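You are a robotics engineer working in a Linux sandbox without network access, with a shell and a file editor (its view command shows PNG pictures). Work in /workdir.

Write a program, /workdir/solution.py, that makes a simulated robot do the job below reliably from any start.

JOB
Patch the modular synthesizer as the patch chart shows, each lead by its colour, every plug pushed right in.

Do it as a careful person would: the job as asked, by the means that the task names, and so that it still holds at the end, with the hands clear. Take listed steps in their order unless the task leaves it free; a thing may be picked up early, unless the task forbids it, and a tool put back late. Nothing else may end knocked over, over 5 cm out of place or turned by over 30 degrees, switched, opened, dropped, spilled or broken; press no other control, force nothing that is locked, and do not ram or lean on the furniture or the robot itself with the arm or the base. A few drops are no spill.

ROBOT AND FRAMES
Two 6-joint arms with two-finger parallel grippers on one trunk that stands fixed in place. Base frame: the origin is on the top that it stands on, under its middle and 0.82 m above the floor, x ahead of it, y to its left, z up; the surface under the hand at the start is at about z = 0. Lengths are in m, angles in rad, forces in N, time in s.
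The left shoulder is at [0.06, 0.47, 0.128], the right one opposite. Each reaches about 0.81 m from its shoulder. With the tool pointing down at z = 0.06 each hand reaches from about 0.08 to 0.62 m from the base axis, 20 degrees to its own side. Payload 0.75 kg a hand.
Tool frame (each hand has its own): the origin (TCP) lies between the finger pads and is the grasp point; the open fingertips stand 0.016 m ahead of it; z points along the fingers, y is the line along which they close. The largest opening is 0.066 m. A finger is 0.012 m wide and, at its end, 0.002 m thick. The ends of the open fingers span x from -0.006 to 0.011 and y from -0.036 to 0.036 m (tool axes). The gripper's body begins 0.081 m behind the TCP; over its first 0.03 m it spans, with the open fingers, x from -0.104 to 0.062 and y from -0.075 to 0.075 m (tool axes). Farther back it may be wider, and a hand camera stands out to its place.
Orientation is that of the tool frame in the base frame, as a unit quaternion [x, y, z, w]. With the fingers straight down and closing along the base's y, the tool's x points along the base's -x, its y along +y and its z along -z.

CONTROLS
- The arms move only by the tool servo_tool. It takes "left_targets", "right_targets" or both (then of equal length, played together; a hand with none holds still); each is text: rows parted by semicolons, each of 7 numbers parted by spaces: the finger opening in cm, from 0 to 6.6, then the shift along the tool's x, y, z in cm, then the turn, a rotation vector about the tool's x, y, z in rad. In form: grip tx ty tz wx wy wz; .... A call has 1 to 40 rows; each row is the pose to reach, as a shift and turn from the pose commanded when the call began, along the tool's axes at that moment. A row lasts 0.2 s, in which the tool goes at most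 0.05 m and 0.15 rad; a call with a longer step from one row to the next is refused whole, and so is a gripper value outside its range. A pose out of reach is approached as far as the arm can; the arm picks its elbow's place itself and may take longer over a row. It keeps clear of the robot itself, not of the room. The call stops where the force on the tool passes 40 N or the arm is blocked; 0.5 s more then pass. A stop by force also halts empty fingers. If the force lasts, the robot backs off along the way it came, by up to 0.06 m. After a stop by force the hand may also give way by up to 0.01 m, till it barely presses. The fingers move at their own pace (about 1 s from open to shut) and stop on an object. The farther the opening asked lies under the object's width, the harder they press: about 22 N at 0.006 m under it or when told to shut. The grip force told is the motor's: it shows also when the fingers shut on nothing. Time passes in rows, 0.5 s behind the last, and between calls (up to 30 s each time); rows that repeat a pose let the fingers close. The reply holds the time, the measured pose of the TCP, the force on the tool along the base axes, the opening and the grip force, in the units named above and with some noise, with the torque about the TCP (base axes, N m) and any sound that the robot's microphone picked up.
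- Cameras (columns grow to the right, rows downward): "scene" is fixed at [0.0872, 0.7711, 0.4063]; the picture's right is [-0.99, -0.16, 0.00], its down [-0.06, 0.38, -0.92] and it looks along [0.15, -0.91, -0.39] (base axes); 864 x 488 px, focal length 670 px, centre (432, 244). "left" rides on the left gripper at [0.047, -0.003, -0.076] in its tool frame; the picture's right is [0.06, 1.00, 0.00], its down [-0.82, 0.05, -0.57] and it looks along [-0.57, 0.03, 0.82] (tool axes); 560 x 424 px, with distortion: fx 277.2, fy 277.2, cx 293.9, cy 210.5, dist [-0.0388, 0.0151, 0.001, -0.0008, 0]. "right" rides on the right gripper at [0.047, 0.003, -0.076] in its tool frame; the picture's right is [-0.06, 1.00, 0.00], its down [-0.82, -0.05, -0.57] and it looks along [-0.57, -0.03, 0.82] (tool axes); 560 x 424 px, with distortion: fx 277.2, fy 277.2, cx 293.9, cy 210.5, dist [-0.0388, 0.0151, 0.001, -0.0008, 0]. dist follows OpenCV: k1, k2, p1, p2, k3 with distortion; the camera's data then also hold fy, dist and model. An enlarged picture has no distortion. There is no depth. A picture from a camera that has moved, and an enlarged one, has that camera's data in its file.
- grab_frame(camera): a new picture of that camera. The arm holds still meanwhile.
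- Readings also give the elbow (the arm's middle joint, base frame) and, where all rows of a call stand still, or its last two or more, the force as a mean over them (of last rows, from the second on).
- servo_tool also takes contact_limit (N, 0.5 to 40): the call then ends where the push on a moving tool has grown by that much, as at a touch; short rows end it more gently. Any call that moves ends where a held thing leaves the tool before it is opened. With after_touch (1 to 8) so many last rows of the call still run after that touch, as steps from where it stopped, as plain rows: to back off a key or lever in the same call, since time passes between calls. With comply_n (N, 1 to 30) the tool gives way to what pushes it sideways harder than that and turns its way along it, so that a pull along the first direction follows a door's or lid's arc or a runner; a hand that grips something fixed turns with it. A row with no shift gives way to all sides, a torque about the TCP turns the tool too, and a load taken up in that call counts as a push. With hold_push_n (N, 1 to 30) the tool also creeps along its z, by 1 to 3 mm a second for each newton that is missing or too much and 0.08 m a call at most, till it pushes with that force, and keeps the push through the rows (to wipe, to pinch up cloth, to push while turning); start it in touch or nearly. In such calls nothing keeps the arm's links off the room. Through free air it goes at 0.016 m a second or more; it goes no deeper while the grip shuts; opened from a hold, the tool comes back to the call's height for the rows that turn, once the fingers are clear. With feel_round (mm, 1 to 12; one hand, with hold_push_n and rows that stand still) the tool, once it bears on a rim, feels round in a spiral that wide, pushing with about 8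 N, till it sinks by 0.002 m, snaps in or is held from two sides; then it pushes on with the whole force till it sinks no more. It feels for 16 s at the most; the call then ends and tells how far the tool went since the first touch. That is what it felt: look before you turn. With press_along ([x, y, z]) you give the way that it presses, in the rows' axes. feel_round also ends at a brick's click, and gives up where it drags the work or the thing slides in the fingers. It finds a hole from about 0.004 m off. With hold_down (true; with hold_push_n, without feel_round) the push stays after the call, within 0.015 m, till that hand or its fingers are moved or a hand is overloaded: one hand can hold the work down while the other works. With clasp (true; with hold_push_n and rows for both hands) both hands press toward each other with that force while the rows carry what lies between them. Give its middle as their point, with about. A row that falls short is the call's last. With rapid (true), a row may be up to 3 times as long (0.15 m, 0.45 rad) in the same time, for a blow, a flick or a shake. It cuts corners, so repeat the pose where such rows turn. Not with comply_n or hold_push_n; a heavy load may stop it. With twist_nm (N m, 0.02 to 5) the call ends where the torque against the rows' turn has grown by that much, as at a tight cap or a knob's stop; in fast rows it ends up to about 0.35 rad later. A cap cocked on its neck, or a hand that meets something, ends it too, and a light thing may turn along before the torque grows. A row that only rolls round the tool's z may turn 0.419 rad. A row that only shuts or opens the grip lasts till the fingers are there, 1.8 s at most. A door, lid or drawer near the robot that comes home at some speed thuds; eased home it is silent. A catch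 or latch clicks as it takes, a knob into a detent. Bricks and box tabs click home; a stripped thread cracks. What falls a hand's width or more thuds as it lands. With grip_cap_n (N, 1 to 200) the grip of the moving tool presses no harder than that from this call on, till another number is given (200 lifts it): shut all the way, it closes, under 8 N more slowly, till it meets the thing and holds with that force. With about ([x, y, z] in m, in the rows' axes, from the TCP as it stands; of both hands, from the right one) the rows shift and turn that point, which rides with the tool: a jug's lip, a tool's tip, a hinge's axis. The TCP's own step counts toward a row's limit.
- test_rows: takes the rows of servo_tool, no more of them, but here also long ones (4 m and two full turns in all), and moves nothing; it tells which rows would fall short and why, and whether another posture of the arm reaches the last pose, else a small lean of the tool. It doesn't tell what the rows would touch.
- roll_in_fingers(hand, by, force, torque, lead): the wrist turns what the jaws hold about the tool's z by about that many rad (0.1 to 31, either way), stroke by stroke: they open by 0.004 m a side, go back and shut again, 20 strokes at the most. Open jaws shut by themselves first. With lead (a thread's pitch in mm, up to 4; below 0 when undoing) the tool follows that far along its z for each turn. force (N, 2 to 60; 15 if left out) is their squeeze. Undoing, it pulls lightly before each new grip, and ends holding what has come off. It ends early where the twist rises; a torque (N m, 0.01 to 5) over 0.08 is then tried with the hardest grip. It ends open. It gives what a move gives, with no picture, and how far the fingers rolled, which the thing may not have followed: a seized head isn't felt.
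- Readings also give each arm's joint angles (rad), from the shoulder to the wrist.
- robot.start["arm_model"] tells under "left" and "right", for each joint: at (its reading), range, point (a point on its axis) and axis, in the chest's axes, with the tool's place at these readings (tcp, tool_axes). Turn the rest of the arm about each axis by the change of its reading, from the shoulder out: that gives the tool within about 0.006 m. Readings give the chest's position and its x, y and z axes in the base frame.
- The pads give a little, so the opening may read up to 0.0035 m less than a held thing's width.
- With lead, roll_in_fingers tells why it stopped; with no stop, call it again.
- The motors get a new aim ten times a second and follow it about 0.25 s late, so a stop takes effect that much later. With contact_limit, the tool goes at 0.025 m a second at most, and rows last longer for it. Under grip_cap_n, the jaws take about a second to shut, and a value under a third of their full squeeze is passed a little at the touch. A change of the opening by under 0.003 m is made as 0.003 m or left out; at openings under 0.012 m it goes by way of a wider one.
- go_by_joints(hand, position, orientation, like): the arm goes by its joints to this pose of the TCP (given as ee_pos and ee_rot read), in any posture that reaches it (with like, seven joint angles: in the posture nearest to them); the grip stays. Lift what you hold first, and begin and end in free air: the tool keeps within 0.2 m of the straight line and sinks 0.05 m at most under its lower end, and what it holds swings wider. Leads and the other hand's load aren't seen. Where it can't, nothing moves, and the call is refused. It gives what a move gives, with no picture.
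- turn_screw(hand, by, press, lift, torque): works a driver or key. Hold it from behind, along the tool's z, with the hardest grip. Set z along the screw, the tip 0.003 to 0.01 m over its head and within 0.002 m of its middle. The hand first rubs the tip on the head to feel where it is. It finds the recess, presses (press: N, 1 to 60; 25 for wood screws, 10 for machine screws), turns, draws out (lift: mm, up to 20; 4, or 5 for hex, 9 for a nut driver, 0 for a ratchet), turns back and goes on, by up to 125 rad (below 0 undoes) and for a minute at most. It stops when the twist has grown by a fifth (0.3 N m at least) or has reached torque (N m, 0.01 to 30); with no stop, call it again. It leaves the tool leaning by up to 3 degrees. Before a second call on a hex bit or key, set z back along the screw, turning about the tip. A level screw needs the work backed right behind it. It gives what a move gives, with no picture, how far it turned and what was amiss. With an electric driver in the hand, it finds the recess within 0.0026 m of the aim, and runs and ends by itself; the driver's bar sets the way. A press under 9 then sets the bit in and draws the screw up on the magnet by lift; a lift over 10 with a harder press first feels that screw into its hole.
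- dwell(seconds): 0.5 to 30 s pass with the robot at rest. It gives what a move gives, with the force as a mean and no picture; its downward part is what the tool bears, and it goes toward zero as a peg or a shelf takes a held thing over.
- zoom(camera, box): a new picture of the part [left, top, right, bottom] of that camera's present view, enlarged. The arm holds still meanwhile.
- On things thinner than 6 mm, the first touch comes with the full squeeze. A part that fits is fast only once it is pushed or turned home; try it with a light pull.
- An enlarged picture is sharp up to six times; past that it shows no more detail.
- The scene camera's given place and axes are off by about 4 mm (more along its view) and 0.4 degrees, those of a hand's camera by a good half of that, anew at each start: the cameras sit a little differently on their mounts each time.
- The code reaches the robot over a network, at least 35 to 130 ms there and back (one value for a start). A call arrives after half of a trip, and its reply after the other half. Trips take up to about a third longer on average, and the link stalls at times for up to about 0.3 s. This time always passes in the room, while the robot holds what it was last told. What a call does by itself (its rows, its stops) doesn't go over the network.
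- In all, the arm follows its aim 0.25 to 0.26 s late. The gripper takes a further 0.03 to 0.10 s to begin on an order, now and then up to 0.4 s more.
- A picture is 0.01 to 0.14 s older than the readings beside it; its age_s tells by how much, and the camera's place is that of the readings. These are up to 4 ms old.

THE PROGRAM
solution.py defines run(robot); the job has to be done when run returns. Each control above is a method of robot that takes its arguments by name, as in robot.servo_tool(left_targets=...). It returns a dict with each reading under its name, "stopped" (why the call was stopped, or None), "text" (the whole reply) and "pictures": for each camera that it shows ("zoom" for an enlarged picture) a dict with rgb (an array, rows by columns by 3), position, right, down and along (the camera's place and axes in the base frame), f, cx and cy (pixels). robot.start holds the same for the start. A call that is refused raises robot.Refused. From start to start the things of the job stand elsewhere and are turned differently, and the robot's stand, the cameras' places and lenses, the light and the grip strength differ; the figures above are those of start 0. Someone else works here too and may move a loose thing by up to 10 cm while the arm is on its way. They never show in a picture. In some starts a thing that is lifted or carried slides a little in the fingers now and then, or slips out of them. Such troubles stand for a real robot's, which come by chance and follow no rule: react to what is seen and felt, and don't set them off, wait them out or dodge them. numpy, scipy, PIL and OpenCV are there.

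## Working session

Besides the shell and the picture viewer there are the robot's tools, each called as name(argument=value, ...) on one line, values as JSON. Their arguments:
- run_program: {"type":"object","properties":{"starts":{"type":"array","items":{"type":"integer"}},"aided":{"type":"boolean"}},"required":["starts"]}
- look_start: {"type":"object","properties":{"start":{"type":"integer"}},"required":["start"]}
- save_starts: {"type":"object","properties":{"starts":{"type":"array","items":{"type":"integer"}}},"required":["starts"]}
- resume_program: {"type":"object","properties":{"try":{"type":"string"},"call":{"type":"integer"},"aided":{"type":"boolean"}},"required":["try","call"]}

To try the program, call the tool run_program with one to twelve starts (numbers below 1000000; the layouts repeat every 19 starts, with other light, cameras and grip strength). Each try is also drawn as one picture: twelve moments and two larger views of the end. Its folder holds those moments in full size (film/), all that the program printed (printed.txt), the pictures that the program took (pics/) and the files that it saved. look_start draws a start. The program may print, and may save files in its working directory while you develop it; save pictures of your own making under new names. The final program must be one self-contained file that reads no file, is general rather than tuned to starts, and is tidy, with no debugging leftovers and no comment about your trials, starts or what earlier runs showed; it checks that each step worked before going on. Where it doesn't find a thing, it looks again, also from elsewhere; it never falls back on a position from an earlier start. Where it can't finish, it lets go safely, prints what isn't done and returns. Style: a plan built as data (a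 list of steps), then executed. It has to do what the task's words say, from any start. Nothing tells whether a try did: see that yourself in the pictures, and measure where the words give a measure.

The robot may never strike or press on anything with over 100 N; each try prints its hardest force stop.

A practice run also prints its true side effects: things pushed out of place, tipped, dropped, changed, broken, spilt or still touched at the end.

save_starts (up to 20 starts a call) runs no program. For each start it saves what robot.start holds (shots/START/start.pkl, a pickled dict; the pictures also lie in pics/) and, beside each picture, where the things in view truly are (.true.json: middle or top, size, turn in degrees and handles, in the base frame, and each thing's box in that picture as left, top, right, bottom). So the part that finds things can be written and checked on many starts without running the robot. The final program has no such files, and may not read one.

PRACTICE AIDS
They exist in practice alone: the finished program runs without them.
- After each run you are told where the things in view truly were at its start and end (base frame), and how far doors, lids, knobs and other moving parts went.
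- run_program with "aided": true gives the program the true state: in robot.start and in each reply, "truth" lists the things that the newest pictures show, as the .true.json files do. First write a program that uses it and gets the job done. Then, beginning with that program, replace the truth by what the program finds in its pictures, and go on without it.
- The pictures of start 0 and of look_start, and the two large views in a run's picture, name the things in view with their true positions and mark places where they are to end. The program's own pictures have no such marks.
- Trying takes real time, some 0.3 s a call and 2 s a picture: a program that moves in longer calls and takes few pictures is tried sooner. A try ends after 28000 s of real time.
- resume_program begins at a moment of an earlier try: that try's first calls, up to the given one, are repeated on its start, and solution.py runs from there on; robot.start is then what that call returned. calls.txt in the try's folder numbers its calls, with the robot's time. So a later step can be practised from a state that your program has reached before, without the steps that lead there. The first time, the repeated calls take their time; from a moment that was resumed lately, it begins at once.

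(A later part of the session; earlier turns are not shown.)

```bash
cd /workdir; sed -n 1,420p src/g_job.py
```

```text
# ---------------------------------------------------------------- moving about and looking

HOME_WITHIN, JAMMED_FROM = 0.0005, 0.0016


class Lead:
    """A patch lead: its colour and jacks, where a loose plug of it is about, and its plugs and cord as last seen."""

    def __init__(self, colour, *jacks):
        self.colour, self.name, self.jacks = colour, name_of(colour), list(jacks)
        self.place, self.loose, self.cord, self.pulls = None, [], None, 0


def persist(action, *arguments):
    """Do something, with up to three tries."""
    for _ in range(2):
        try:
            return action(*arguments)
        except Trouble as trouble:
            say(f"{trouble}; trying again")
    return action(*arguments)


def patch_of(centre, half):
    """A few points that span a level patch."""
    return centre + box(half[0] * np.linspace(-1, 1, 5), half[1] * np.linspace(-1, 1, 5), (0,))


def tinge(view, lead, place):
    """How much of a lead's colour a view shows where a plug would stand in the jack at `place`."""
    return view.sample(likeness(view, lead.colour), along_plug((place, -UP))[None]).mean()


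def agree(views):
    """Shift the cameras of some close views so that all show the jacks where the first does; returns its shift."""
    known = [view for view in views if view.shift is not None]
    for view in known[1:]:
        view.place, view.shift = view.place + known[0].shift - view.shift, known[0].shift
    return known[0].shift if known else np.zeros(3)


class Workplace:
    """The two hands, and what they have seen.

    `plugged` jacks hold a plug, `home` ones one that is right in, and `unseen` ones didn't show theirs lately.
    """

    def __init__(self, robot):
        self.link = Link(robot)
        self.hands = left, right = [Hand(self.link, name) for name in HANDS]
        self.room = Room([hand.chain.shoulder for hand in self.hands])
        left.other, right.other = right, left
        for hand in self.hands:
            hand.parked = hand.chain.true_joints(np.array([0.3, 0.9 * hand.chain.shoulder[1], 0.25]), tool_axes(np.pi))
        self.panel, self.chart, self.leads = None, None, []
        self.plugged, self.home, self.unseen = set(), set(), set()

    def go(self, hand, q):
        """Take a hand to a posture by a clear way; an empty other hand makes room if need be."""
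        other = hand.other
        if hand.chain.room(q) < 0:
            raise Trouble(f"the {hand.name} hand can't reach that far")
        near = other.hold is None and hand_gap(hand, q, hand.opening(), (other.joints(), other.opening())) < 0.02
        path = None if near else self.room.route(hand, q)
        if path is None and other.hold is None and np.abs(other.joints() - other.parked).max() > 0.1:
            self.park(other)
            path = self.room.route(hand, q)
        if path is None:
            raise Trouble(f"the {hand.name} hand finds no clear way")
        hand.follow(path)
        hand.rest()

    def park(self, hand):
        path = self.room.route(hand, hand.parked)
        if path is None:
            raise Trouble(f"the {hand.name} hand finds no way out")
        hand.follow(path)

    def go_to_see(self, hands, points, distances, wish, other=None):
        """Take the best placed of some empty hands to where it sees these points, and the other out of its sight."""
        options = [(*self.room.viewpoint(hand, points, distances, wish, other), hand)
                   for hand in hands if hand.hold is None]
        q, _, hand = min(options, key=lambda option: option[1])
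        if q is None:
            raise Trouble(f"no hand can look at {np.round(points.mean(0), 2)}")
        hand.grip, rest = WIDE, hand.other
        if rest.hold is None and other is None:
            hidden = [1 - np.mean(in_sight(hand.imagine(q, WIDE, (posture, WIDE)), points))
                      for posture in (rest.joints(), rest.parked)]
            if hidden[0] > hidden[1] + 0.05:
                self.park(rest)
        self.go(hand, q)
        return hand

    def views_of(self, points, distances, most, look=lambda hand: hand.look(), along=-UP, apart=0.55, steepest=1.0):
        """The growing list of up to so many pictures of some points, each from a new side, from the second on."""
        views = []
        while len(views) < most:
            wish = looking(along, [unit(points.mean(0) - view.place) for view in views], apart, steepest)
            views.append(look(persist(self.go_to_see, self.hands, points, distances, wish)))
            if len(views) > 1:
                yield views

    def jack_view(self, hand, jacks):
        """An enlarged view of some jacks; its `shift` tells how far off it shows them, or those near by."""
        places = np.array([self.panel.jack(jack) for jack in jacks])
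        view = hand.look(places.mean(0) + 0.017 * UP, 0.1 + norm(np.ptp(places, axis=0)) / 2)
        rings = self.panel.rings(view, 0.0025)
        empty = set(rings) - self.plugged
        shifts = [view.on_level([rings[jack]], PANEL_Z)[0] - self.panel.jack(jack)
                  for jack in empty & set(jacks) or empty or rings]
        view.shift = np.median(shifts, 0) if shifts else None
        return view

    def refurnish(self, but=None):
        cords = [lead.cord for lead in self.leads if lead.cord is not None]
        self.room.furnish(self.panel, self.chart, self.plugged - {but}, cords)

    def seated(self, lead):
        """The plugs of a lead that are in their jacks."""
        return [(self.panel.jack(jack), -UP) for jack in lead.jacks if jack in self.plugged]

    def calibrate(self):
        """Find the panel, and fit both arms' errors to views of it."""
        calibration = Calibration(dict(zip(HANDS, self.hands)))
        for hand in self.hands:
            hand.grip = WIDE
        for x, y in ((0.28, -0.06), (0.3, -0.18), (0.3, 0.06), (0.22, -0.1), (0.37, -0.1), (0.22, 0.06), (0.37, 0.06)):
            hand = self.go_to_see(self.hands, patch_of([x, y, PANEL_Z], (0.07, 0.21)), (0.28, 0.42), looking())
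            if calibration.add(hand.look()):
                break
        else:
            raise Trouble("the synthesizer is not to be seen")
        self.room.furnish(calibration.panel)
        for hand in self.hands[::-1]:
            self.park(hand.other)
            good = 0
            for q in calibration.viewpoints(hand, 8):
                self.go(hand, q)
                good += calibration.add(hand.look())
            if good < 5:
                raise Trouble(f"the {hand.name} camera can't make out the panel")
        self.panel = calibration.panel
        self.refurnish()

    def read_chart(self):
        """Read the leads off the chart, which leans behind the synthesizer."""
        frame, readings, sightings = np.array([Y, unit([0.6, 0, 0.8]), unit([0.8, 0, -0.6])]), [], []
        middle, sights = self.panel.centre + [0.29, 0.0, 0.07], []
        for shift in (0.0, 0.0, 0.1, -0.1, 0.0, 0.05, -0.05, 0.17, -0.17):
            points = middle + box(np.linspace(-0.13, 0.13, 7) + shift * (not readings), (-0.05, 0, 0.05), (0,)) @ frame
            view = self.go_to_see(self.hands, points, (0.38, 0.46), looking(frame[2], sights[:2], 0.35)).look()
            discs, colours = chart_discs(view)
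            if not discs:
                continue
            readings.append((view, discs))
            sightings.append(colours)
            sights.append(view.rays([np.mean(list(discs.values()), 0)])[0])
            middle = nearest_point([view.place for view, _ in readings], sights, middle)
            patch = read_patch(sightings)
            if patch:
                self.chart, self.leads = chart_corners(readings, middle), [Lead(*lead) for lead in patch]
                return self.refurnish()
        raise Trouble("the chart can't be read")

    def zones(self):
        """The middles of the patches in which leads may lie."""
        around = [(0, 0.23), (0, -0.23), (0, 0), (-0.15, 0.1), (-0.15, -0.1), (0.13, 0.1), (0.13, -0.1),
                  (0, 0.38), (0, -0.38)]
        return self.panel.world(np.c_[around, np.full(len(around), 0.02 - PANEL_Z)])

    def spot_plugs(self, lead, views, near, within):
        """Note the loose plugs of a lead that some views show: those neither in a jack nor marks on the chart."""
        seats = np.reshape([self.panel.jack(jack) + z * UP for jack in self.plugged
                            for z in (0.012, 0.024, 0.036)], (-1, 3))
        plugs = [plug for plug in search_plugs(views, lead.colour, near, within) if middle_of(plug)[2] > 0.003
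                 and Body([self.chart]).distance(middle_of(plug)) > min(0.3 * middle_of(plug)[2], 0.012)
                 and np.all(norm(seats - middle_of(plug)) > 0.0095)]
        if plugs:
            lead.loose, lead.place = plugs[:2 - len(self.seated(lead))], middle_of(plugs[0])
        return plugs

    def find_leads(self):
        """See where the leads lie, on either side of the synthesizer."""
        for middle in self.zones()[:2]:
            views = next(self.views_of(patch_of(middle, (0.14, 0.04)), (0.27, 0.36), 2))
            for lead in self.leads:
                self.spot_plugs(lead, views, middle, 0.25)

    def whereabouts(self, lead):
        """The places at which to look for a loose plug of a lead, the likeliest first."""
        places, zones = [] if lead.place is None else [lead.place], self.zones()
        for place, _ in self.seated(lead):
            places = [there + unit(place - there) * [1, 1, 0] * beyond(norm(place - there), 0.23) for there in places]
            places += [] if lead.cord is None else [lead.cord[-1]]
            zones = zones[norm(zones - place) < CORD + 0.08]
        return places + list(zones[np.argsort(norm(zones - places[0]))] if places else zones)

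    def locate(self, lead):
        """Look for a loose plug of a lead: first where it is thought to be, then all round."""
        for i, place in enumerate(self.whereabouts(lead)):
            for views in self.views_of(patch_of(place, (0.06, 0.06)), (0.24, 0.36), 3 if i < 2 else 2):
                if self.spot_plugs(lead, views, place, 0.25):
                    return
        raise Trouble(f"no loose {lead.name} plug is to be seen")

    def place_panel(self, views):
        """Find the synthesizer in views from above, whether or not it has been moved; tells whether that worked."""
        panels = [refine_panel(view, self.panel if len(self.panel.rings(view)) >= 3 else guess_panel(view, self.panel))
                  for view in views]
        stands = np.reshape([panel.stand for panel in panels if panel], (-1, 3))
        alike = max(([other for other in stands if norm((other - stand) * [1, 1, 0.1]) < 0.003] for stand in stands),
                    key=len, default=[])
        if len(alike) < 2:
            return sum(len(self.panel.rings(view)) for view in views) >= 4
        panel = Panel(*np.mean(alike, 0))
        if norm(panel.world(GRID) - self.panel.world(GRID)).max() > 0.0017:
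            self.panel = panel
        return True

    def trace(self, lead, views):
        """Note how a lead with a plug in a jack runs; tells whether the views bear that out."""
        plugs, lead.loose = self.seated(lead), []
        if len(plugs) == 1:
            self.spot_plugs(lead, views, plugs[0][0], CORD + 0.05)
        lead.cord, score = trace_cord(views, lead.colour, *(plugs + lead.loose)[:2])
        return score > 0.2 and len(plugs + lead.loose) == 2

    def survey(self):
        """Look from above: where the synthesizer stands, whether its plugs are still there, and how the cords run."""
        for hand in self.hands:
            if hand.hold is None and brush(hand.pose(), AJAR, self.room.cords, 0.06) > 0:
                self.park(hand)
        carried = any(hand.hold for hand in self.hands)
        leads = [lead for lead in self.leads if self.seated(lead) and not (carried and lead.cord is None)]
        points = np.vstack([patch_of(self.panel.centre + 0.05 * UP, (0.11, 0.18))]
                           + [patch_of(self.whereabouts(lead)[0], (0.04, 0.03))
                              for lead in leads if len(self.seated(lead)) == 1])
        placed = False
        for views in self.views_of(points, (0.32, 0.42), 5):
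            placed = placed or (len(views) > 2 and self.place_panel(views))
            leads = [lead for lead in leads if not (placed and self.trace(lead, views))]
            if placed and not leads:
                break
        if not placed:
            raise Trouble("the synthesizer is not to be seen")
        for lead in self.leads:
            lead.cord = lead.cord if self.seated(lead) else None
        self.unseen = {jack for lead in self.leads for jack in self.home.intersection(lead.jacks)
                       if max(tinge(view, lead, self.panel.jack(jack)) for view in views) < 0.65}
        self.refurnish()

    def close_views(self, jacks, most):
        """The growing list of close views of the plugs in some jacks, from their sides."""
        points = np.vstack([along_plug((self.panel.jack(jack), -UP)) for jack in jacks])
        along = unit(0.5 * X - np.sign(points[:, 1].mean()) * 0.5 * Y - UP)
        for views in self.views_of(points, (0.24, 0.36), most, lambda hand: self.jack_view(hand, jacks),
                                   along, 0.8, 0.84):
            yield views, agree(views)

    def examine(self, lead, jack):
        """The plug in a jack as it stands; None if there is none."""
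        place = self.panel.jack(jack)
        for views, shift in self.close_views([jack], 5):
            height = measure_seat(views, lead.colour, place + shift)
            if height is not None:
                return place + shift + height * UP, -UP
        plug = measure_plug(views, lead.colour, (place + 0.004 * UP, -UP))
        if plug is not None and norm((plug[0] - place)[:2]) < 0.004:
            return plug
        if np.median([tinge(view, lead, place) for view in views]) > 0.45:
            raise Trouble(f"the {lead.name} plug in jack {jack} can't be made out")
        return None


# ---------------------------------------------------------------- the job

STIFFNESS = np.array([200.0, 215.0, 230.0, 70.0, 60.0, 10.0])
FAULTS = (Trouble, ArithmeticError, LookupError, TypeError, ValueError, cv2.error)
TRIES, ROUNDS = 9, 3


def covers(lead, jack):
    """Whether a lead, its cord laid to the back, would lie over a jack."""
    offsets = JACKS[jack] - np.linspace(*(JACKS[key] for key in lead.jacks), 20)
    return np.any((np.abs(offsets[:, 1]) < 0.02) & (offsets[:, 0] > -0.01))


class Job(Workplace):
    """The steps of the plan, and what they are made of."""

    # ---- taking a plug

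    def choose_grasp(self, lead, plugs, setting_costs, favourite=None):
        """The best grasp of one of some loose plugs.  If even that is awkward, the plug is pulled free first."""
        grasps = [self.room.plan_grasp(hand, plug, setting_costs) for hand in self.hands for plug in plugs]
        grasp = min(filter(None, grasps), key=lambda grasp: grasp.cost - 12 * (grasp.hand is favourite), default=None)
        if grasp is None or grasp.cost > 16 * 3 ** lead.pulls:
            lead.pulls += 1
            if self.pull_free(lead, self.cord_from(lead, plugs[0])):
                raise Trouble(f"the {lead.name} plug had to be pulled free")
        if grasp is None:
            raise Trouble(f"no hand can take the {lead.name} plug")
        return grasp

    def pick_up(self, lead, jack):
        """Take a loose plug of a lead; returns the hand that holds it."""
        if not lead.loose:
            self.locate(lead)
        plugs, lead.loose, seated = lead.loose, [], self.seated(lead)
        hold, toward = hold_at(UPRIGHT, ON_BARREL), top_of((seated + plugs)[0])
        costs = {hand.name: self.room.plan_setting(hand, hold, self.panel.jack(jack), toward)[1] for hand in self.hands}
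        grasp = self.choose_grasp(lead, plugs, costs)
        hand, lead.place, above = grasp.hand, middle_of(grasp.plug), backed(grasp.pose, 0.05)
        far_end = (seated + [plug for plug in plugs if plug is not grasp.plug] + plugs)[0]
        sight = unit(lead.place - hand.camera_at(*above)[0])
        self.go_to_see([hand], along_plug(grasp.plug), (0.17, 0.3), looking(-UP, [sight], 0.6))
        aside = hand.look(lead.place, 0.1)
        hand.grip = AJAR
        self.go(hand, hand.chain.true_joints(*above))
        plug = measure_plug([hand.look(lead.place, 0.1), aside], lead.colour, grasp.plug)
        if plug is None:
            raise Trouble(f"the {lead.name} plug is not where it was seen")
        grasp = self.choose_grasp(lead, [plug], costs, hand)
        hand = grasp.hand
        hand.grip = grasp.opening
        self.go(hand, hand.chain.true_joints(*backed(grasp.pose, 0.04)))
        self.close_on(hand, grasp.hold, grasp.pose)
        self.room.far_end, self.room.tethered = far_end, bool(seated)
        lead.cord, lead.place = None, lead.place if seated else middle_of(far_end)
        self.refurnish()
        hand.move(*raised(hand.pose(), 0.04))
        self.check_held(hand)
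        return hand

    def close_on(self, hand, hold, pose):
        """Go in along the fingers and grip a plug."""
        hand.move(*backed(pose, 0.009))
        hand.settle(*backed(pose, 0.009), 0.0015, PAD, 2)
        hand.move(*pose, pace=0.004)
        for within in (0.0015, 0.0015, 0.002, 0.0025, 0.003, 0.003):
            landed = hand.settle(*pose, 0.0007, PAD, 3)
            hand.rest()
            if norm(hand.miss(*pose, PAD)) < (0.004 if landed else within):
                break
        else:
            raise Trouble(f"the {hand.name} hand doesn't get to the plug")
        hand.set_grip(0.0)
        self.check_held(hand)
        hand.hold = hold

    def check_held(self, hand):
        if not hand.grips_plug():
            raise Trouble(f"the {hand.name} hand has no plug in its fingers")

    def let_go(self, hand, opening, way):
        """Open the fingers and back out along them, as far as the arm can."""
        hand.set_grip(opening)
        hand.hold, pose = None, hand.pose()
        ways = way * np.linspace(0.25, 1, 4)
        postures = hand.chain.true_joints(*backed(pose, ways[:, None]))
        clear = (hand.chain.room(postures) > 0.0) & ((ways < 0.056) | (self.room.gap(hand, postures, opening) > 0.01))
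        if clear[0]:
            hand.move(*backed(pose, ways[np.cumprod(clear).sum() - 1]))
        hand.rest()

    def hand_over(self, giver, lead, jack):
        """Pass the plug to the other hand: upright if it is held by its pin, and else by its pin."""
        taker, meeting = giver.other, self.room.plan_meeting(giver, self.panel.jack(jack))
        if meeting is None:
            raise Trouble("the hands find no way to meet")
        q, pose, hold = meeting
        self.go(giver, q)
        self.check_held(giver)
        taker.grip = AJAR
        self.go(taker, taker.chain.true_joints(*backed(pose, 0.06)))
        taker.move(*backed(pose, 0.03))
        taker.rest()
        guess = to_world(giver.pose(), giver.hold)
        plug = measure_plug([eye.look(middle_of(guess), 0.08) for eye in (taker, giver)], lead.colour, guess)
        if plug is None:
            raise Trouble(f"the {lead.name} plug can't be made out in the {giver.name} hand")
        giver.hold, pose = to_tool(giver.pose(), plug), aim(plug, hold, pose[1], 0.05)
        if gripper(AJAR).gap(pose, gripper(giver.opening()), giver.pose()) < -0.001:
            raise Trouble("the plug has shifted in the fingers")
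        self.close_on(taker, hold, pose)
        self.let_go(giver, AJAR, 0.1)
        self.check_held(taker)
        return taker

    # ---- setting a plug

    def bring_over(self, hand, lead, jack):
        """Bring an upright plug high over its jack; returns the pose at which it will be home."""
        for _ in range(3):
            panel, place = self.panel, self.panel.jack(jack)
            pose, _ = self.room.plan_setting(hand, hand.hold, place, top_of(self.room.far_end))
            if pose is None:
                self.lay_down(hand, lead)
                raise Trouble(f"the {hand.name} hand can't reach jack {jack}")
            self.go(hand, hand.chain.true_joints(*raised(pose, 0.07)))
            self.check_held(hand)
            if len(panel.rings(hand.look())) < 3:
                self.survey()
            if self.panel is panel:
                return pose
        raise Trouble("the synthesizer is not where it was")

    def watch(self, hand, pose, place, sights):
        """Place the other hand's camera so that it sees a plug go into its jack, from the side and from a new one."""
        postures = np.vstack([hand.chain.true_joints(*raised(pose, (0.02, 0.0, 0.07))),
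                              hand.chain.true_joints(*backed(pose, 0.05))])
        points = place + np.array([0.0, 0.004, 0.008, 0.011, 0.014, 0.017, 0.02, 0.024, 0.03, 0.04])[:, None] * UP
        heading, novelty = unit(pose[1][:2, 0]), looking(np.zeros(3), sights, 0.45)

        def wish(sights):
            return 2.5 * (unit(sights[:, :2]) @ heading) ** 2 + 8 * (sights[:, 2] + 0.62) ** 2 + novelty(sights)
```

```bash
cd /workdir; sed -n 420,819p src/g_job.py
```

```text
        self.go_to_see([hand.other], points, (0.25, 0.42), wish, (postures, 0.012))
        sights.append(unit(place - hand.other.camera_at(*hand.other.pose())[0]))

    def sight_pin(self, hand, lead, jack, pose, sights):
        """Measure the plug that hovers over a jack; returns the jack's place as the holder sees it."""
        views = [self.jack_view(eye, [jack]) for eye in (hand, hand.other)[:1 + bool(sights)]]
        held = views[0].tcp, views[0].tool_axes
        for _ in range(3):
            self.watch(hand, pose, self.panel.jack(jack), sights)
            views.append(self.jack_view(hand.other, [jack]))
            shift, rough = agree(views), measure_plug(views, lead.colour, to_world(held, hand.hold))
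            plug, sure = measure_pin(views, lead.colour, rough or to_world(held, hand.hold))
            if sure:
                break
        if not sure and rough is None:
            raise Trouble(f"the {lead.name} plug can't be made out in the {hand.name} hand")
        hand.hold = to_tool(held, plug)
        return self.panel.jack(jack) + shift

    def set_plug(self, hand, lead, jack):
        """Bring an upright plug to its jack, slip it in and push it home."""
        (p, rot), sights, nudge = self.bring_over(hand, lead, jack), [], np.zeros(3)
        for _ in range(4):
            hand.move(p + 0.02 * UP, rot, pace=0.015)
            hand.settle(p + 0.02 * UP, rot, 0.003, hand.hold[0], 2)
            hand.rest()
            self.check_held(hand)
            place = self.sight_pin(hand, lead, jack, (p, rot), sights)
            if not is_upright(hand.hold):
                break
            p, rot = aim((place + nudge, -UP), hand.hold, rot)
            if self.enter(hand, p, rot):
                return self.push_home(hand, lead, jack, place, rot)
            nudge -= 0.5 * self.stray(hand, lead, jack)
            nudge -= unit(nudge) * beyond(norm(nudge), 0.0014)
        hand.move(p + 0.07 * UP, rot)
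        raise Trouble(f"the pin doesn't find jack {jack}" if is_upright(hand.hold)
                      else "the plug has shifted in the fingers")

    def stray(self, hand, lead, jack):
        """How far beside its jack both cameras see the tip of a pin that didn't go in."""
        views = [self.jack_view(eye, [jack]) for eye in (hand, hand.other)]
        place = self.panel.jack(jack) + agree(views)
        plug, _ = measure_pin(views, lead.colour, to_world((views[0].tcp, views[0].tool_axes), hand.hold))
        return (plug[0] + PIN * plug[1] - place) * [1, 1, 0]

    def height(self, hand, p, rot):
        """How far the plug in a hand is above where the pose (p, rot) has it."""
        return hand.miss(p, rot, hand.hold[0])[2]

    def enter(self, hand, p, rot):
        """Slip the pin into the jack with a light push; tells whether it is in.

        The joints stick and slip, so the pin is aimed over and over until it stops on the arc
        along which the shoulder will take it to the hole.
        """
        tip = hand.hold[0] + PIN * hand.hold[1]
        for within in np.linspace(0.0003, 0.0008, 14):
            off, arc = hand.miss(p + PIN * UP, rot, tip), hand.chain.jacobian(hand.joints(), tip)[:, 1]
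            if norm(off - arc * off[2] / arc[2]) < within and -0.0005 < off[2] < 0.0065:
                break
            hand.move(p + PIN * UP + arc * np.clip(off[2], 0.002, 0.0045) / arc[2], rot, pace=0.003)
        hand.sink(off[2] + 0.004, tip)
        if self.height(hand, p, rot) > 0.0105:
            self.push(hand, p, rot, (2, 4))
        if self.height(hand, p, rot) > 0.0112:
            return False
        travel = hand.chain.true_joints(p, rot) - hand.chain.true_joints(p + PIN * UP, rot)
        hand.way = np.sign(travel) * [0, 1, 1, 1, 1, 1]
        return True

    def push(self, hand, p, rot, forces):
        """Push straight down.  The soft joints would push askew, so each is wound up by its share."""
        pad, side = hand.hold[0] - hand.hold[1] * slant_and_behind(hand.hold)[1], np.zeros(3)
        for force in forces:
            q = hand.chain.true_joints(p + beyond(self.height(hand, p, rot), 0.003) * UP, rot)
            wind = hand.chain.jacobian(q, hand.hold[0]).T @ (side - force * UP) / STIFFNESS
            hand.servo([hand.chain.read_pose(q + hand.lead[:, 0] + hand.lead[:, 1] * hand.way + wind)] * 3)
            side[:2] -= 600 * hand.miss(p, rot, pad)[:2]
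            if force >= 8 and self.height(hand, p, rot) < 0.0:
                break

    def standing(self, hand, lead, jack):
        """Both cameras' views of a plug in its jack, the jack's place in them, and how far the plug stands out."""
        views = [self.jack_view(eye, [jack]) for eye in (hand, hand.other)]
        place = self.panel.jack(jack) + agree(views)
        return views, place, measure_seat(views, lead.colour, place)

    def push_home(self, hand, lead, jack, place, rot):
        """Push a plug that is in its jack until it is seen to be home, and let it go.

        One whose seat stays hidden passes as home only when it has been gripped and pushed a second time.
        """
        again = jack in self.plugged
        self.plugged.add(jack)
        if lead.cord is None:
            lead.cord = arch((place, -UP), self.room.far_end)
        for forces in ((2, 5, 8, 10, 12, 14, 15), (5, 9, 12, 15, 17), (6, 10, 14, 17, 20), (6, 10, 14, 17, 20)):
            self.push(hand, *aim((place, -UP), hand.hold, rot, 0.02), forces)
            hand.rest()
            views, place, height = self.standing(hand, lead, jack)
            if height is None or height < HOME_WITHIN:
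                break
            plug = place + height * UP, -UP
            hand.hold = to_tool(hand.pose(), measure_plug(views, lead.colour, plug) or plug)
            if not is_upright(hand.hold):
                break
        else:
            if height > JAMMED_FROM:
                self.draw_out(hand, lead, jack)
                raise Trouble(f"the {lead.name} plug jams in jack {jack}")
        self.let_go(hand, 0.019, 0.04)
        self.refurnish()
        _, _, height = self.standing(hand, lead, jack)
        if not (again if height is None else height < HOME_WITHIN):
            raise Trouble(f"the {lead.name} plug is not seen to be home in jack {jack}")
        self.home.add(jack)

    def draw_out(self, hand, lead, jack):
        """Take a plug out of its jack again and lay it down, so that a loop of its cord can spring open."""
        hand.move(*raised(hand.pose(), 0.022), pace=0.004)
        self.plugged.discard(jack)
        hand.move(*raised(hand.pose(), 0.05))
        self.lay_down(hand, lead)

    def press_again(self, lead, jack):
        """Look at a jack in which a plug was left, and push that home if it stands out."""
        plug, hold = self.examine(lead, jack), hold_at(UPRIGHT, ON_BARREL)
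        if plug is None:
            self.plugged.discard(jack)
            lead.place = self.panel.jack(jack)
            raise Trouble(f"jack {jack} has no plug in it")
        if plug[0][2] < PANEL_Z + HOME_WITHIN:
            return self.home.add(jack)
        cord = lead.cord if jack == lead.jacks[0] or len(self.seated(lead)) == 1 else lead.cord[::-1]
        self.room.far_end, self.room.tethered = (cord[-1] - (BARREL + RELIEF) * UP, -UP), len(self.seated(lead)) == 2
        self.refurnish(but=jack)
        options = [(*self.room.plan_setting(hand, hold, plug[0], cord[8]), hand) for hand in self.hands]
        pose, _, hand = min(options, key=lambda option: option[1])
        if pose is None:
            raise Trouble(f"no hand can reach jack {jack}")
        hand.grip = 0.019
        self.go(hand, hand.chain.true_joints(*backed(pose, 0.05)))
        self.watch(hand, pose, self.panel.jack(jack), [])
        views = [self.jack_view(eye, [jack]) for eye in (hand, hand.other)]
        place = self.panel.jack(jack) + agree(views)
        plug = measure_plug(views, lead.colour, plug) or plug
        self.close_on(hand, hold, aim((plug[0], -UP), hold, pose[1]))
        hand.hold = to_tool(hand.pose(), (place + (plug[0][2] - PANEL_Z) * UP, -UP))
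        self.push_home(hand, lead, jack, place, pose[1])

    # ---- moving cords

    def pull_cord(self, cord, pulls, anchor):
        """Take a cord with the hand that can best do one of the pulls; returns where it was left, or None.

        The grip is light, so that a cord drawn taut slips through it and doesn't drag the synthesizer.
        """
        options = [(*self.room.plan_pull(hand, cord, pulls), hand) for hand in self.hands if pulls]
        _, rot, path, hand = min(options, key=lambda option: option[0], default=(None,) * 4)
        if path is None:
            return None
        self.park(hand.other)
        hand.grip = AJAR
        self.go(hand, hand.chain.true_joints(*backed((path[0], rot), 0.04)))
        hand.move(path[0], rot, pace=0.015)
        hand.settle(path[0], rot, 0.002, PAD, 2)
        hand.set_grip(0.0)
        hand.set_grip(0.0, force=3)
        if hand.read("grasp_force") < 9:
            hand.follow(hand.chain.true_joints(path[1:], rot), pace=0.015)
        else:
            path = path[:1]
        hand.set_grip(AJAR)
        hand.follow([hand.joints(), *self.room.plan_parting(hand, (path[-1], rot), anchor)])
        if len(path) == 1:
            raise Trouble(f"the {hand.name} hand has missed the cord")
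        return path[-1] + rot @ PAD

    def cord_from(self, lead, plug):
        """The cord next to a loose plug."""
        views = list(self.views_of(along_plug(plug, np.linspace(0, 0.1, 11)), (0.24, 0.36), 3))[-1]
        return trace_cord(views, lead.colour, measure_plug(views, lead.colour, plug) or plug, length=0.17)[0]

    def loose_end(self, lead):
        """The same for a plug that can't be made out: the cord is followed from the plug in its jack."""
        views = list(self.views_of(lead.cord[::3], (0.28, 0.42), 4))[-1]
        lead.cord, _ = trace_cord(views, lead.colour, *self.seated(lead))
        self.refurnish()
        return lead.cord[:-30:-1]

    def pull_free(self, lead, cord):
        """Drag a loose plug to a free spot by the cord next to it; tells whether a hand could do so."""
        tops = [top_of(seated) for seated in self.seated(lead)] or [cord[-1] * [1, 1, 0]]
        targets = tops[0] * [1, 1, 0] + self.room.rng.uniform([-0.2, -0.2, 0.04], [0.2, 0.2, 0.06], (3000, 3))
        free, costs, pulls = self.room.free_space(targets), 30 * beyond(0.2, norm(targets[:, :2])), []
        for k in range(4, len(cord) - 1, 2):
            reach, ways = 0.82 * (CORD - k * STEP), norm(targets[:, None] - cord[[0, k]])
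            totals = (costs + unless(norm(targets - tops[0]) < reach) + 3 * ways[:, 0]
                      + 60 * beyond(0.055 + 0.7 * k * STEP, free) + 30 * beyond(0.04, ways.min(1)) + 0.1 * k)
            pulls.append((k, swing(cord[k], targets[np.argmin(totals)], tops, [reach]), totals.min()))
        target = self.pull_cord(cord, pulls, tops[0])
        lead.place = lead.place if target is None else target * [1, 1, 0.4]
        return target is not None

    def dress(self, lead, places):
        """Bend the loop of a finished lead over, so that it lies low and away from some places."""
        tops, s = lead.cord[[0, -1]], np.linspace(0, 1, 12)[:, None, None]
        targets = tops.mean(0) * [1, 1, 0] + self.room.rng.uniform([-0.14, -0.14, 0.06], [0.14, 0.14, 0.12], (6000, 3))
        loops = np.vstack([(1 - s) ** 2 * top + 2 * s * (1 - s) * (top + 0.03 * UP) + s ** 2 * targets for top in tops])
        harm = nuisance(loops, places)
        costs = (60 * harm.max(0) + 200 * harm.mean(0) + 15 * targets[:, 2] - 5 * self.panel.local(targets)[:, 0]
                 + unless(self.room.free_space(targets) > 0.026))
        for other in self.leads:
            if other.place is not None and len(self.seated(other)) < 2:
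                costs += 15 * beyond(0.12, norm((targets - other.place)[:, :2]))
        pulls, lengths = [], least_lengths(lead.cord)
        for k in range(len(lead.cord) // 4, 3 * len(lead.cord) // 4 + 1, 2):
            reaches = 0.8 * lengths[k]
            slack = reaches - norm(targets[:, None] - tops)
            totals = (costs + unless(slack.min(1) > 0) + 15 * slack.sum(1) + 60 * (CORD - lengths[k].sum())
                      + 40 * beyond(CORD / 3, lengths[k].min()))
            if totals.min() < np.inf:
                pulls.append((k, swing(lead.cord[k], targets[np.argmin(totals)], tops, reaches), totals.min()))
        target = self.pull_cord(lead.cord, pulls, tops.mean(0))
        if target is None:
            raise Trouble("no hand can take the cord")
        lead.cord = loops[:, np.argmin(norm(targets - target))]

    def tidy(self):
        """Bend the finished cords out of the way of the jacks that are still empty."""
        places = np.array([self.panel.jack(jack) for lead in self.leads
                           for jack in lead.jacks if jack not in self.plugged])
        leads = [lead for lead in self.leads if self.home.issuperset(lead.jacks)] if len(places) else []
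        for _ in range(3):
            lead = max(leads, key=lambda lead: nuisance(lead.cord, places).max(), default=None)
            if lead is None or nuisance(lead.cord, places).max() < 0.022:
                return
            leads.remove(lead)
            try:
                self.dress(lead, places)
            except Trouble as trouble:
                say(f"{lead.name} lead: {trouble}")
            self.regroup()

    # ---- the steps

    def lay_down(self, hand, lead):
        """Put the plug in a hand down on a free spot near by, and let it go."""
        q = self.room.plan_laying(hand)
        path = None if q is None else self.room.route(hand, q)
        if path is not None:
            hand.follow(path)
        self.lose(hand, lead)
        self.let_go(hand, AJAR, 0.04)

    def lose(self, hand, lead):
        """Note that the plug of a lead has left a hand."""
        lead.place = hand.pose()[0] * [1, 1, 0] + 0.03 * UP
        lead.cord = arch(self.room.far_end, to_world(hand.pose(), hand.hold))

    def regroup(self):
        """Open the hands that hold no plug, and see how things stand."""
        for hand in self.hands:
            if hand.hold is None and hand.grip < AJAR:
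                self.let_go(hand, AJAR, 0.04)
        self.refurnish()
        self.survey()

    def recover(self, lead, jack, give_up):
        """After trouble, part the hands.  One keeps a loose plug, or lays it down if `give_up`."""
        holders = [hand for hand in self.hands if hand.hold and jack not in self.plugged]
        keeper = next((hand for hand in holders if hand.grips_plug()), None)
        if holders and keeper is None:
            self.lose(holders[0], lead)
        for hand in self.hands:
            if hand is not keeper and hand.grip < WIDE:
                self.let_go(hand, max(hand.grip, 0.019), 0.04)
        if keeper and give_up:
            self.lay_down(keeper, lead)
        self.refurnish()
        if give_up or keeper is None:
            self.survey()

    def plug_in(self, lead, jack):
        """Get a plug of a lead home in a jack."""
        failures = misses = 0
        for hand in self.hands:
            hand.balked = []
        for attempt in range(TRIES):
            try:
                if attempt:
                    self.recover(lead, jack, failures > 3)
                if jack in self.plugged:
                    return self.press_again(lead, jack)
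                hand = next((hand for hand in self.hands if hand.hold), None)
                if hand is None:
                    misses += 1
                    if misses % 3 == 0 and self.seated(lead) and self.pull_free(lead, self.loose_end(lead)):
                        self.survey()
                    hand, failures, misses = self.pick_up(lead, jack), 0, 0
                for _ in range(3):
                    if is_upright(hand.hold):
                        return self.set_plug(hand, lead, jack)
                    hand = self.hand_over(hand, lead, jack)
                raise Trouble("the plug doesn't come upright")
            except FAULTS as fault:
                say(f"{lead.name} lead, jack {jack}: {fault}; trying again")
                failures += 1
                for hand in self.hands:
                    if hand.grip < WIDE:
                        hand.balked.append(hand.joints())
        self.recover(lead, jack, True)
        raise Trouble(f"the {lead.name} lead is not home in jack {jack}")

    def still_home(self, lead, jack):
        """Look closely at a plug that was home, and tell whether it still is."""
        try:
            plug = self.examine(lead, jack)
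            if plug is None or plug[0][2] > PANEL_Z + HOME_WITHIN:
                self.home.discard(jack)
        except Trouble as trouble:
            say(trouble)
        return jack in self.home

    def mend(self):
        """Put back any plug that has come out of its jack."""
        for lead in self.leads:
            for jack in self.unseen.intersection(lead.jacks):
                if not self.still_home(lead, jack):
                    self.plug_in(lead, jack)
                    self.survey()

    def inspect(self):
        """Look at all plugs once more, a few at a time, and closely at those that leave a doubt."""
        leads = {jack: lead for lead in self.leads for jack in lead.jacks if jack in self.home}
        for column in range(0, 6, 2):
            heights = {jack: None for jack in leads if jack[0] in (column, column + 1)}
            for views, shift in self.close_views(list(heights), 4) if heights else ():
                for jack in [jack for jack in heights if heights[jack] is None]:
                    heights[jack] = measure_seat(views, leads[jack].colour, self.panel.jack(jack) + shift)
                if None not in heights.values():
                    break
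            for jack, height in heights.items():
                if height is None or height > HOME_WITHIN:
                    self.still_home(leads[jack], jack)

    def withdraw(self):
        """Let go of everything, and take both hands clear."""
        for hand in self.hands:
            if hand.grip < AJAR:
                self.let_go(hand, AJAR, 0.04)
        for hand in sorted(self.hands, key=lambda hand: -hand.pose()[0][2]):
            persist(self.go, hand, hand.parked)

    # ---- the plan

    def undone(self):
        return [(lead, jack) for lead in self.leads for jack in lead.jacks if jack not in self.home]

    def patch_steps(self):
        """The steps for what is still undone.  Leads that would lie over other leads' jacks come last."""
        steps, left = [], [lead for lead in self.leads if not self.home.issuperset(lead.jacks)]
        while left:
            lead = min(left, key=lambda lead: (
                sum(covers(lead, jack) for other in left if other is not lead for jack in other.jacks),
                min(lead.jacks)))
            left.remove(lead)
            place = self.panel.centre if lead.place is None else lead.place
            for jack in sorted(set(lead.jacks) - self.home, key=lambda jack: norm(self.panel.jack(jack) - place)):
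                steps += [("plug_in", lead, jack), ("survey",)]
            steps += [("tidy",), ("mend",)]
        return steps + [("inspect",)]


def execute(job, plan):
    """Carry out the steps of a plan; tells whether all of them worked."""
    worked = True
    for action, *arguments in plan:
        try:
            getattr(job, action)(*arguments)
        except FAULTS as fault:
            say(f"{action} did not work out: {fault}")
            worked = False
    return worked


def run(robot):
    job = Job(robot)
    preparation = [("calibrate",), ("read_chart",), ("find_leads",)]
    ready = all(any(execute(job, [step]) for _ in range(ROUNDS)) for step in preparation)
    for _ in range(ROUNDS):
        if ready and job.undone():
            execute(job, job.patch_steps())
    execute(job, [("withdraw",)])
    if not job.leads:
        say("Not done: no lead is patched.")
    for lead, jack in job.undone():
        say(f"Not done: the {lead.name} lead is not home in the jack in column {jack[0] + 1}, row {jack[1] + 1}.")
```

run_program(starts=[57,58,59,60,61,62])

```text
start 57: the program ran to its end; ended at 2542 s after 1467 calls; force stops 0; side effects: none; picture: runs/045_start57/film.png
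truly, at the start (base frame, m): red patch lead middle [0.176, 0.257, 0.01]; red plug middle [0.161, 0.162, 0.013], turned 98.0 degrees; red plug middle [0.205, 0.165, 0.013], turned 59.0 degrees; yellow patch lead middle [0.219, -0.338, 0.01]; yellow plug middle [0.19, -0.246, 0.013], turned 110.0 degrees; yellow plug middle [0.234, -0.243, 0.013], turned 134.0 degrees; blue patch lead middle [0.268, 0.264, 0.01]; blue plug middle [0.253, 0.168, 0.013], turned 153.0 degrees; blue plug middle [0.297, 0.172, 0.013], turned 52.0 degrees; green patch lead middle [0.311, -0.332, 0.01]; green plug middle [0.282, -0.24, 0.013], turned 100.0 degrees; green plug middle [0.326, -0.236, 0.013], turned 106.0 degrees; purple patch lead middle [0.36, 0.27, 0.01]; purple plug middle [0.345, 0.175, 0.013], turned 101.0 degrees; purple plug middle [0.388, 0.178, 0.013], turned 143.0 degrees; orange patch lead middle [0.402, -0.325, 0.01]
truly, at the end (base frame, m): red patch lead middle [0.331, 0.083, 0.1]; red plug middle [0.283, 0.037, 0.064], turned -73.0 degrees; red plug middle [0.28, 0.085, 0.064], turned -140.0 degrees; yellow patch lead middle [0.278, 0.035, 0.111]; yellow plug middle [0.246, 0.083, 0.064], turned -136.0 degrees; yellow plug middle [0.286, -0.01, 0.064], turned 169.0 degrees; blue patch lead middle [0.269, -0.005, 0.102]; blue plug middle [0.29, -0.058, 0.064], turned 88.0 degrees; blue plug middle [0.215, 0.032, 0.064], turned 158.0 degrees; green patch lead middle [0.222, -0.085, 0.127]; green plug middle [0.253, -0.013, 0.064], turned -120.0 degrees; green plug middle [0.263, -0.156, 0.064], turned 76.0 degrees; purple patch lead middle [0.307, -0.101, 0.095]; purple plug middle [0.256, -0.061, 0.064], turned 105.0 degrees; purple plug middle [0.259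, -0.109, 0.064], turned -77.0 degrees; orange patch lead middle [0.295, -0.075, 0.104]

start 58: the program ran to its end; ended at 3006 s after 1639 calls; force stops 0; side effects: none; picture: runs/045_start58/film.png
truly, at the start (base frame, m): red patch lead middle [0.196, 0.19, 0.01]; red plug middle [0.178, 0.095, 0.013], turned 99.0 degrees; red plug middle [0.222, 0.097, 0.013], turned 57.0 degrees; yellow patch lead middle [0.222, -0.407, 0.01]; yellow plug middle [0.195, -0.314, 0.013], turned 109.0 degrees; yellow plug middle [0.239, -0.312, 0.013], turned 132.0 degrees; blue patch lead middle [0.288, 0.193, 0.01]; blue plug middle [0.27, 0.099, 0.013], turned 152.0 degrees; blue plug middle [0.314, 0.101, 0.013], turned 48.0 degrees; green patch lead middle [0.313, -0.403, 0.01]; green plug middle [0.287, -0.31, 0.013], turned 98.0 degrees; green plug middle [0.331, -0.308, 0.013], turned 103.0 degrees; purple patch lead middle [0.38, 0.197, 0.01]; purple plug middle [0.362, 0.103, 0.013], turned 100.0 degrees; purple plug middle [0.406, 0.105, 0.013], turned 141.0 degrees; orange patch lead middle [0.405, -0.399, 0.01]
truly, at the end (base frame, m): red patch lead middle [0.289, 0.04, 0.098]; red plug middle [0.295, -0.033, 0.064], turned 148.0 degrees; red plug middle [0.294, 0.015, 0.064], turned -143.0 degrees; yellow patch lead middle [0.298, -0.062, 0.08]; yellow plug middle [0.26, 0.013, 0.064], turned 38.0 degrees; yellow plug middle [0.297, -0.081, 0.064], turned 166.0 degrees; blue patch lead middle [0.288, -0.077, 0.1]; blue plug middle [0.299, -0.129, 0.064], turned 4.0 degrees; blue plug middle [0.228, -0.036, 0.064], turned 166.0 degrees; green patch lead middle [0.227, -0.144, 0.1]; green plug middle [0.264, -0.083, 0.064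], turned 116.0 degrees; green plug middle [0.269, -0.226, 0.064], turned 15.0 degrees; purple patch lead middle [0.307, -0.183, 0.113]; purple plug middle [0.267, -0.178, 0.064], turned -17.0 degrees; purple plug middle [0.265, -0.13, 0.064], turned 166.0 degrees; orange patch lead middle [0.294, -0.161, 0.13]
purple lead, jack (4, 1): no loose purple plug is to be seen; trying again
purple lead, jack (4, 1): the purple plug is not where it was seen; trying again
yellow lead: the left hand has missed the cord
orange lead, jack (3, 2): the right hand has no plug in its fingers; trying again

start 59: the program ran to its end; ended at 3197 s after 1875 calls; force stops 0; side effects: none; picture: runs/045_start59/film.png
truly, at the start (base frame, m): red patch lead middle [0.21, 0.31, 0.01]; red plug middle [0.189, 0.216, 0.013], turned 96.0 degrees; red plug middle [0.233, 0.216, 0.013], turned 54.0 degrees; yellow patch lead middle [0.215, -0.287, 0.01]; yellow plug middle [0.192, -0.193, 0.013], turned 108.0 degrees; yellow plug middle [0.236, -0.193, 0.013], turned 129.0 degrees; blue patch lead middle [0.302, 0.311, 0.01]; blue plug middle [0.281, 0.217, 0.013], turned 150.0 degrees; blue plug middle [0.325, 0.217, 0.013], turned 47.0 degrees; green patch lead middle [0.307, -0.286, 0.01]; green plug middle [0.284, -0.192, 0.013], turned 95.0 degrees; green plug middle [0.328, -0.192, 0.013], turned 97.0 degrees; purple patch lead middle [0.394, 0.311, 0.01]; purple plug middle [0.373, 0.217, 0.013], turned 98.0 degrees; purple plug middle [0.417, 0.218, 0.013], turned 138.0 degrees; orange patch lead middle [0.399, -0.285, 0.01]
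truly, at the end (base frame, m): red patch lead middle [0.353, 0.096, 0.099]; red plug middle [0.302, 0.084, 0.064], turned 179.0 degrees; red plug middle [0.302, 0.132, 0.064], turned 81.0 degrees; yellow patch lead middle [0.326, 0.096, 0.116]; yellow plug middle [0.268, 0.132, 0.064], turned 42.0 degrees; yellow plug middle [0.303, 0.036, 0.064], turned -44.0 degrees; blue patch lead middle [0.303, 0.06, 0.109]; blue plug middle [0.303, -0.012, 0.064], turned -165.0 degrees; blue plug middle [0.235, 0.083, 0.064], turned -148.0 degrees; green patch lead middle [0.268, 0.001, 0.086]; green plug middle [0.27, -0.108, 0.064], turned -101.0 degrees; green plug middle [0.269, 0.036, 0.067], turned -88.0 degrees; purple patch lead middle [0.316, -0.044, 0.096]; purple plug middle [0.27, -0.06, 0.064], turned 147.0 degrees; purple plug middle [0.269, -0.012, 0.064], turned 172.0 degrees; orange patch lead middle [0.27, -0.036, 0.095]
purple lead, jack (4, 1): the left hand has no plug in its fingers; trying again
purple lead, jack (4, 1): the purple plug jams in jack (4, 1); trying again
green lead, jack (2, 1): the green plug is not seen to be home in jack (2, 1); trying again
Not done: the green lead is not home in the jack in column 3, row 2.

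start 60: the program ran to its end; ended at 2184 s after 1344 calls; force stops 0; side effects: none; picture: runs/045_start60/film.png
truly, at the start (base frame, m): red patch lead middle [0.226, 0.193, 0.01]; red plug middle [0.204, 0.099, 0.013], turned 96.0 degrees; red plug middle [0.248, 0.1, 0.013], turned 55.0 degrees; yellow patch lead middle [0.227, -0.403, 0.01]; yellow plug middle [0.205, -0.31, 0.013], turned 107.0 degrees; yellow plug middle [0.249, -0.309, 0.013], turned 130.0 degrees; blue patch lead middle [0.318, 0.193, 0.01]; blue plug middle [0.296, 0.1, 0.013], turned 149.0 degrees; blue plug middle [0.34, 0.1, 0.013], turned 47.0 degrees; green patch lead middle [0.319, -0.403, 0.01]; green plug middle [0.297, -0.309, 0.013], turned 96.0 degrees; green plug middle [0.341, -0.309, 0.013], turned 100.0 degrees; purple patch lead middle [0.41, 0.194, 0.01]; purple plug middle [0.388, 0.1, 0.013], turned 96.0 degrees; purple plug middle [0.432, 0.1, 0.013], turned 138.0 degrees; orange patch lead middle [0.411, -0.403, 0.01]
truly, at the end (base frame, m): red patch lead middle [0.374, -0.013, 0.097]; red plug middle [0.318, -0.033, 0.064], turned -154.0 degrees; red plug middle [0.318, 0.015, 0.064], turned -93.0 degrees; yellow patch lead middle [0.347, -0.026, 0.112]; yellow plug middle [0.284, 0.015, 0.064], turned 12.0 degrees; yellow plug middle [0.318, -0.081, 0.064], turned -77.0 degrees; blue patch lead middle [0.315, -0.055, 0.112]; blue plug middle [0.318, -0.129, 0.064], turned -151.0 degrees; blue plug middle [0.25, -0.033, 0.064], turned 173.0 degrees; green patch lead middle [0.291, -0.164, 0.129]; green plug middle [0.284, -0.081, 0.064], turned 46.0 degrees; green plug middle [0.284, -0.225, 0.064], turned -140.0 degrees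; purple patch lead middle [0.323, -0.173, 0.103]; purple plug middle [0.284, -0.129, 0.064], turned 113.0 degrees; purple plug middle [0.284, -0.177, 0.064], turned 118.0 degrees; orange patch lead middle [0.323, -0.174, 0.092]
yellow lead: the left hand has missed the cord

start 61: the program ran to its end; ended at 2317 s after 1354 calls; force stops 0; side effects: none; picture: runs/045_start61/film.png
truly, at the start (base frame, m): red patch lead middle [0.254, 0.189, 0.01]; red plug middle [0.232, 0.095, 0.013], turned 96.0 degrees; red plug middle [0.276, 0.095, 0.013], turned 53.0 degrees; yellow patch lead middle [0.253, -0.408, 0.01]; yellow plug middle [0.231, -0.314, 0.013], turned 108.0 degrees; yellow plug middle [0.275, -0.314, 0.013], turned 130.0 degrees; blue patch lead middle [0.346, 0.188, 0.01]; blue plug middle [0.324, 0.095, 0.013], turned 149.0 degrees; blue plug middle [0.368, 0.094, 0.013], turned 47.0 degrees; green patch lead middle [0.345, -0.408, 0.01]; green plug middle [0.323, -0.314, 0.013], turned 95.0 degrees; green plug middle [0.367, -0.315, 0.013], turned 98.0 degrees; purple patch lead middle [0.438, 0.188, 0.01]; purple plug middle [0.416, 0.094, 0.013], turned 96.0 degrees; purple plug middle [0.46, 0.094, 0.013], turned 139.0 degrees; orange patch lead middle [0.437, -0.409, 0.01]
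truly, at the end (base frame, m): red patch lead middle [0.35, 0.034, 0.113]; red plug middle [0.345, -0.038, 0.064], turned -170.0 degrees; red plug middle [0.345, 0.01, 0.064], turned -144.0 degrees; yellow patch lead middle [0.372, -0.021, 0.12]; yellow plug middle [0.311, 0.01, 0.064], turned -176.0 degrees; yellow plug middle [0.345, -0.086, 0.064], turned -157.0 degrees; blue patch lead middle [0.29, -0.094, 0.086]; blue plug middle [0.277, -0.038, 0.064], turned 112.0 degrees; blue plug middle [0.345, -0.134, 0.064], turned 63.0 degrees; green patch lead middle [0.336, -0.159, 0.137]; green plug middle [0.311, -0.086, 0.064], turned -48.0 degrees; green plug middle [0.311, -0.23, 0.064], turned -28.0 degrees; purple patch lead middle [0.364, -0.169, 0.108]; purple plug middle [0.311, -0.182, 0.064], turned 87.0 degrees; purple plug middle [0.311, -0.134, 0.064], turned 119.0 degrees; orange patch lead middle [0.338, -0.166, 0.131]

start 62: the program ran to its end; ended at 2390 s after 1312 calls; force stops 0; side effects: none; picture: runs/045_start62/film.png
truly, at the start (base frame, m): red patch lead middle [0.231, 0.251, 0.01]; red plug middle [0.259, 0.159, 0.013], turned 58.0 degrees; yellow patch lead middle [0.272, -0.344, 0.01]; yellow plug middle [0.243, -0.252, 0.013], turned 112.0 degrees; yellow plug middle [0.287, -0.249, 0.013], turned 134.0 degrees; blue patch lead middle [0.322, 0.258, 0.01]; blue plug middle [0.307, 0.162, 0.013], turned 153.0 degrees; blue plug middle [0.351, 0.166, 0.013], turned 51.0 degrees; green patch lead middle [0.363, -0.338, 0.01]; green plug middle [0.335, -0.246, 0.013], turned 98.0 degrees; green plug middle [0.379, -0.243, 0.013], turned 105.0 degrees; purple patch lead middle [0.414, 0.264, 0.01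]; purple plug middle [0.399, 0.169, 0.013], turned 103.0 degrees; purple plug middle [0.443, 0.172, 0.013], turned 142.0 degrees; orange patch lead middle [0.455, -0.331, 0.01]; orange plug middle [0.427, -0.239, 0.013], turned 112.0 degrees
truly, at the end (base frame, m): red patch lead middle [0.384, 0.056, 0.109]; red plug middle [0.333, 0.079, 0.064], turned -74.0 degrees; red plug middle [0.337, 0.032, 0.064], turned -15.0 degrees; yellow patch lead middle [0.357, 0.048, 0.118]; yellow plug middle [0.3, 0.077, 0.064], turned 39.0 degrees; yellow plug middle [0.34, -0.016, 0.064], turned 69.0 degrees; blue patch lead middle [0.347, -0.002, 0.113]; blue plug middle [0.343, -0.064, 0.064], turned 17.0 degrees; blue plug middle [0.269, 0.027, 0.064], turned -151.0 degrees; green patch lead middle [0.347, -0.088, 0.132]; green plug middle [0.306, -0.019, 0.064], turned -26.0 degrees; green plug middle [0.316, -0.162, 0.064], turned -133.0 degrees; purple patch lead middle [0.351, -0.06, 0.114]; purple plug middle [0.313, -0.114, 0.064], turned 133.0 degrees; purple plug middle [0.309, -0.067, 0.064], turned -92.0 degrees; orange patch lead middle [0.342, -0.088, 0.114]
```

```bash
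cd /workdir; ls runs/045_start59; cat runs/045_start59/printed.txt; ls runs/045_start59/pics | wc -l; ls runs/045_start59/pics | tail -30; tail -5 runs/045_start59/calls.txt | cut -c1-200
```

```text
calls.txt
film
film.png
pics
printed.txt
solution.py
purple lead, jack (4, 1): the left hand has no plug in its fingers; trying again
purple lead, jack (4, 1): the purple plug jams in jack (4, 1); trying again
green lead, jack (2, 1): the green plug is not seen to be home in jack (2, 1); trying again
Not done: the green lead is not home in the jack in column 3, row 2.
686
868_zoom.json
868_zoom.png
888_left.json
888_left.png
891_left.json
891_left.png
894_right.json
894_right.png
899_left.json
899_left.png
904_right.json
904_right.png
908_zoom.json
908_zoom.png
913_zoom.json
913_zoom.png
941_zoom.json
941_zoom.png
942_zoom.json
942_zoom.png
967_right.json
967_right.png
970_zoom.json
970_zoom.png
974_zoom.json
974_zoom.png
992_zoom.json
992_zoom.png
993_zoom.json
993_zoom.png
1871 3189.2 s servo_tool
1872 3190.0 s servo_tool
1873 3194.9 s servo_tool
1874 3196.0 s servo_tool
1875 3196.8 s servo_tool
```

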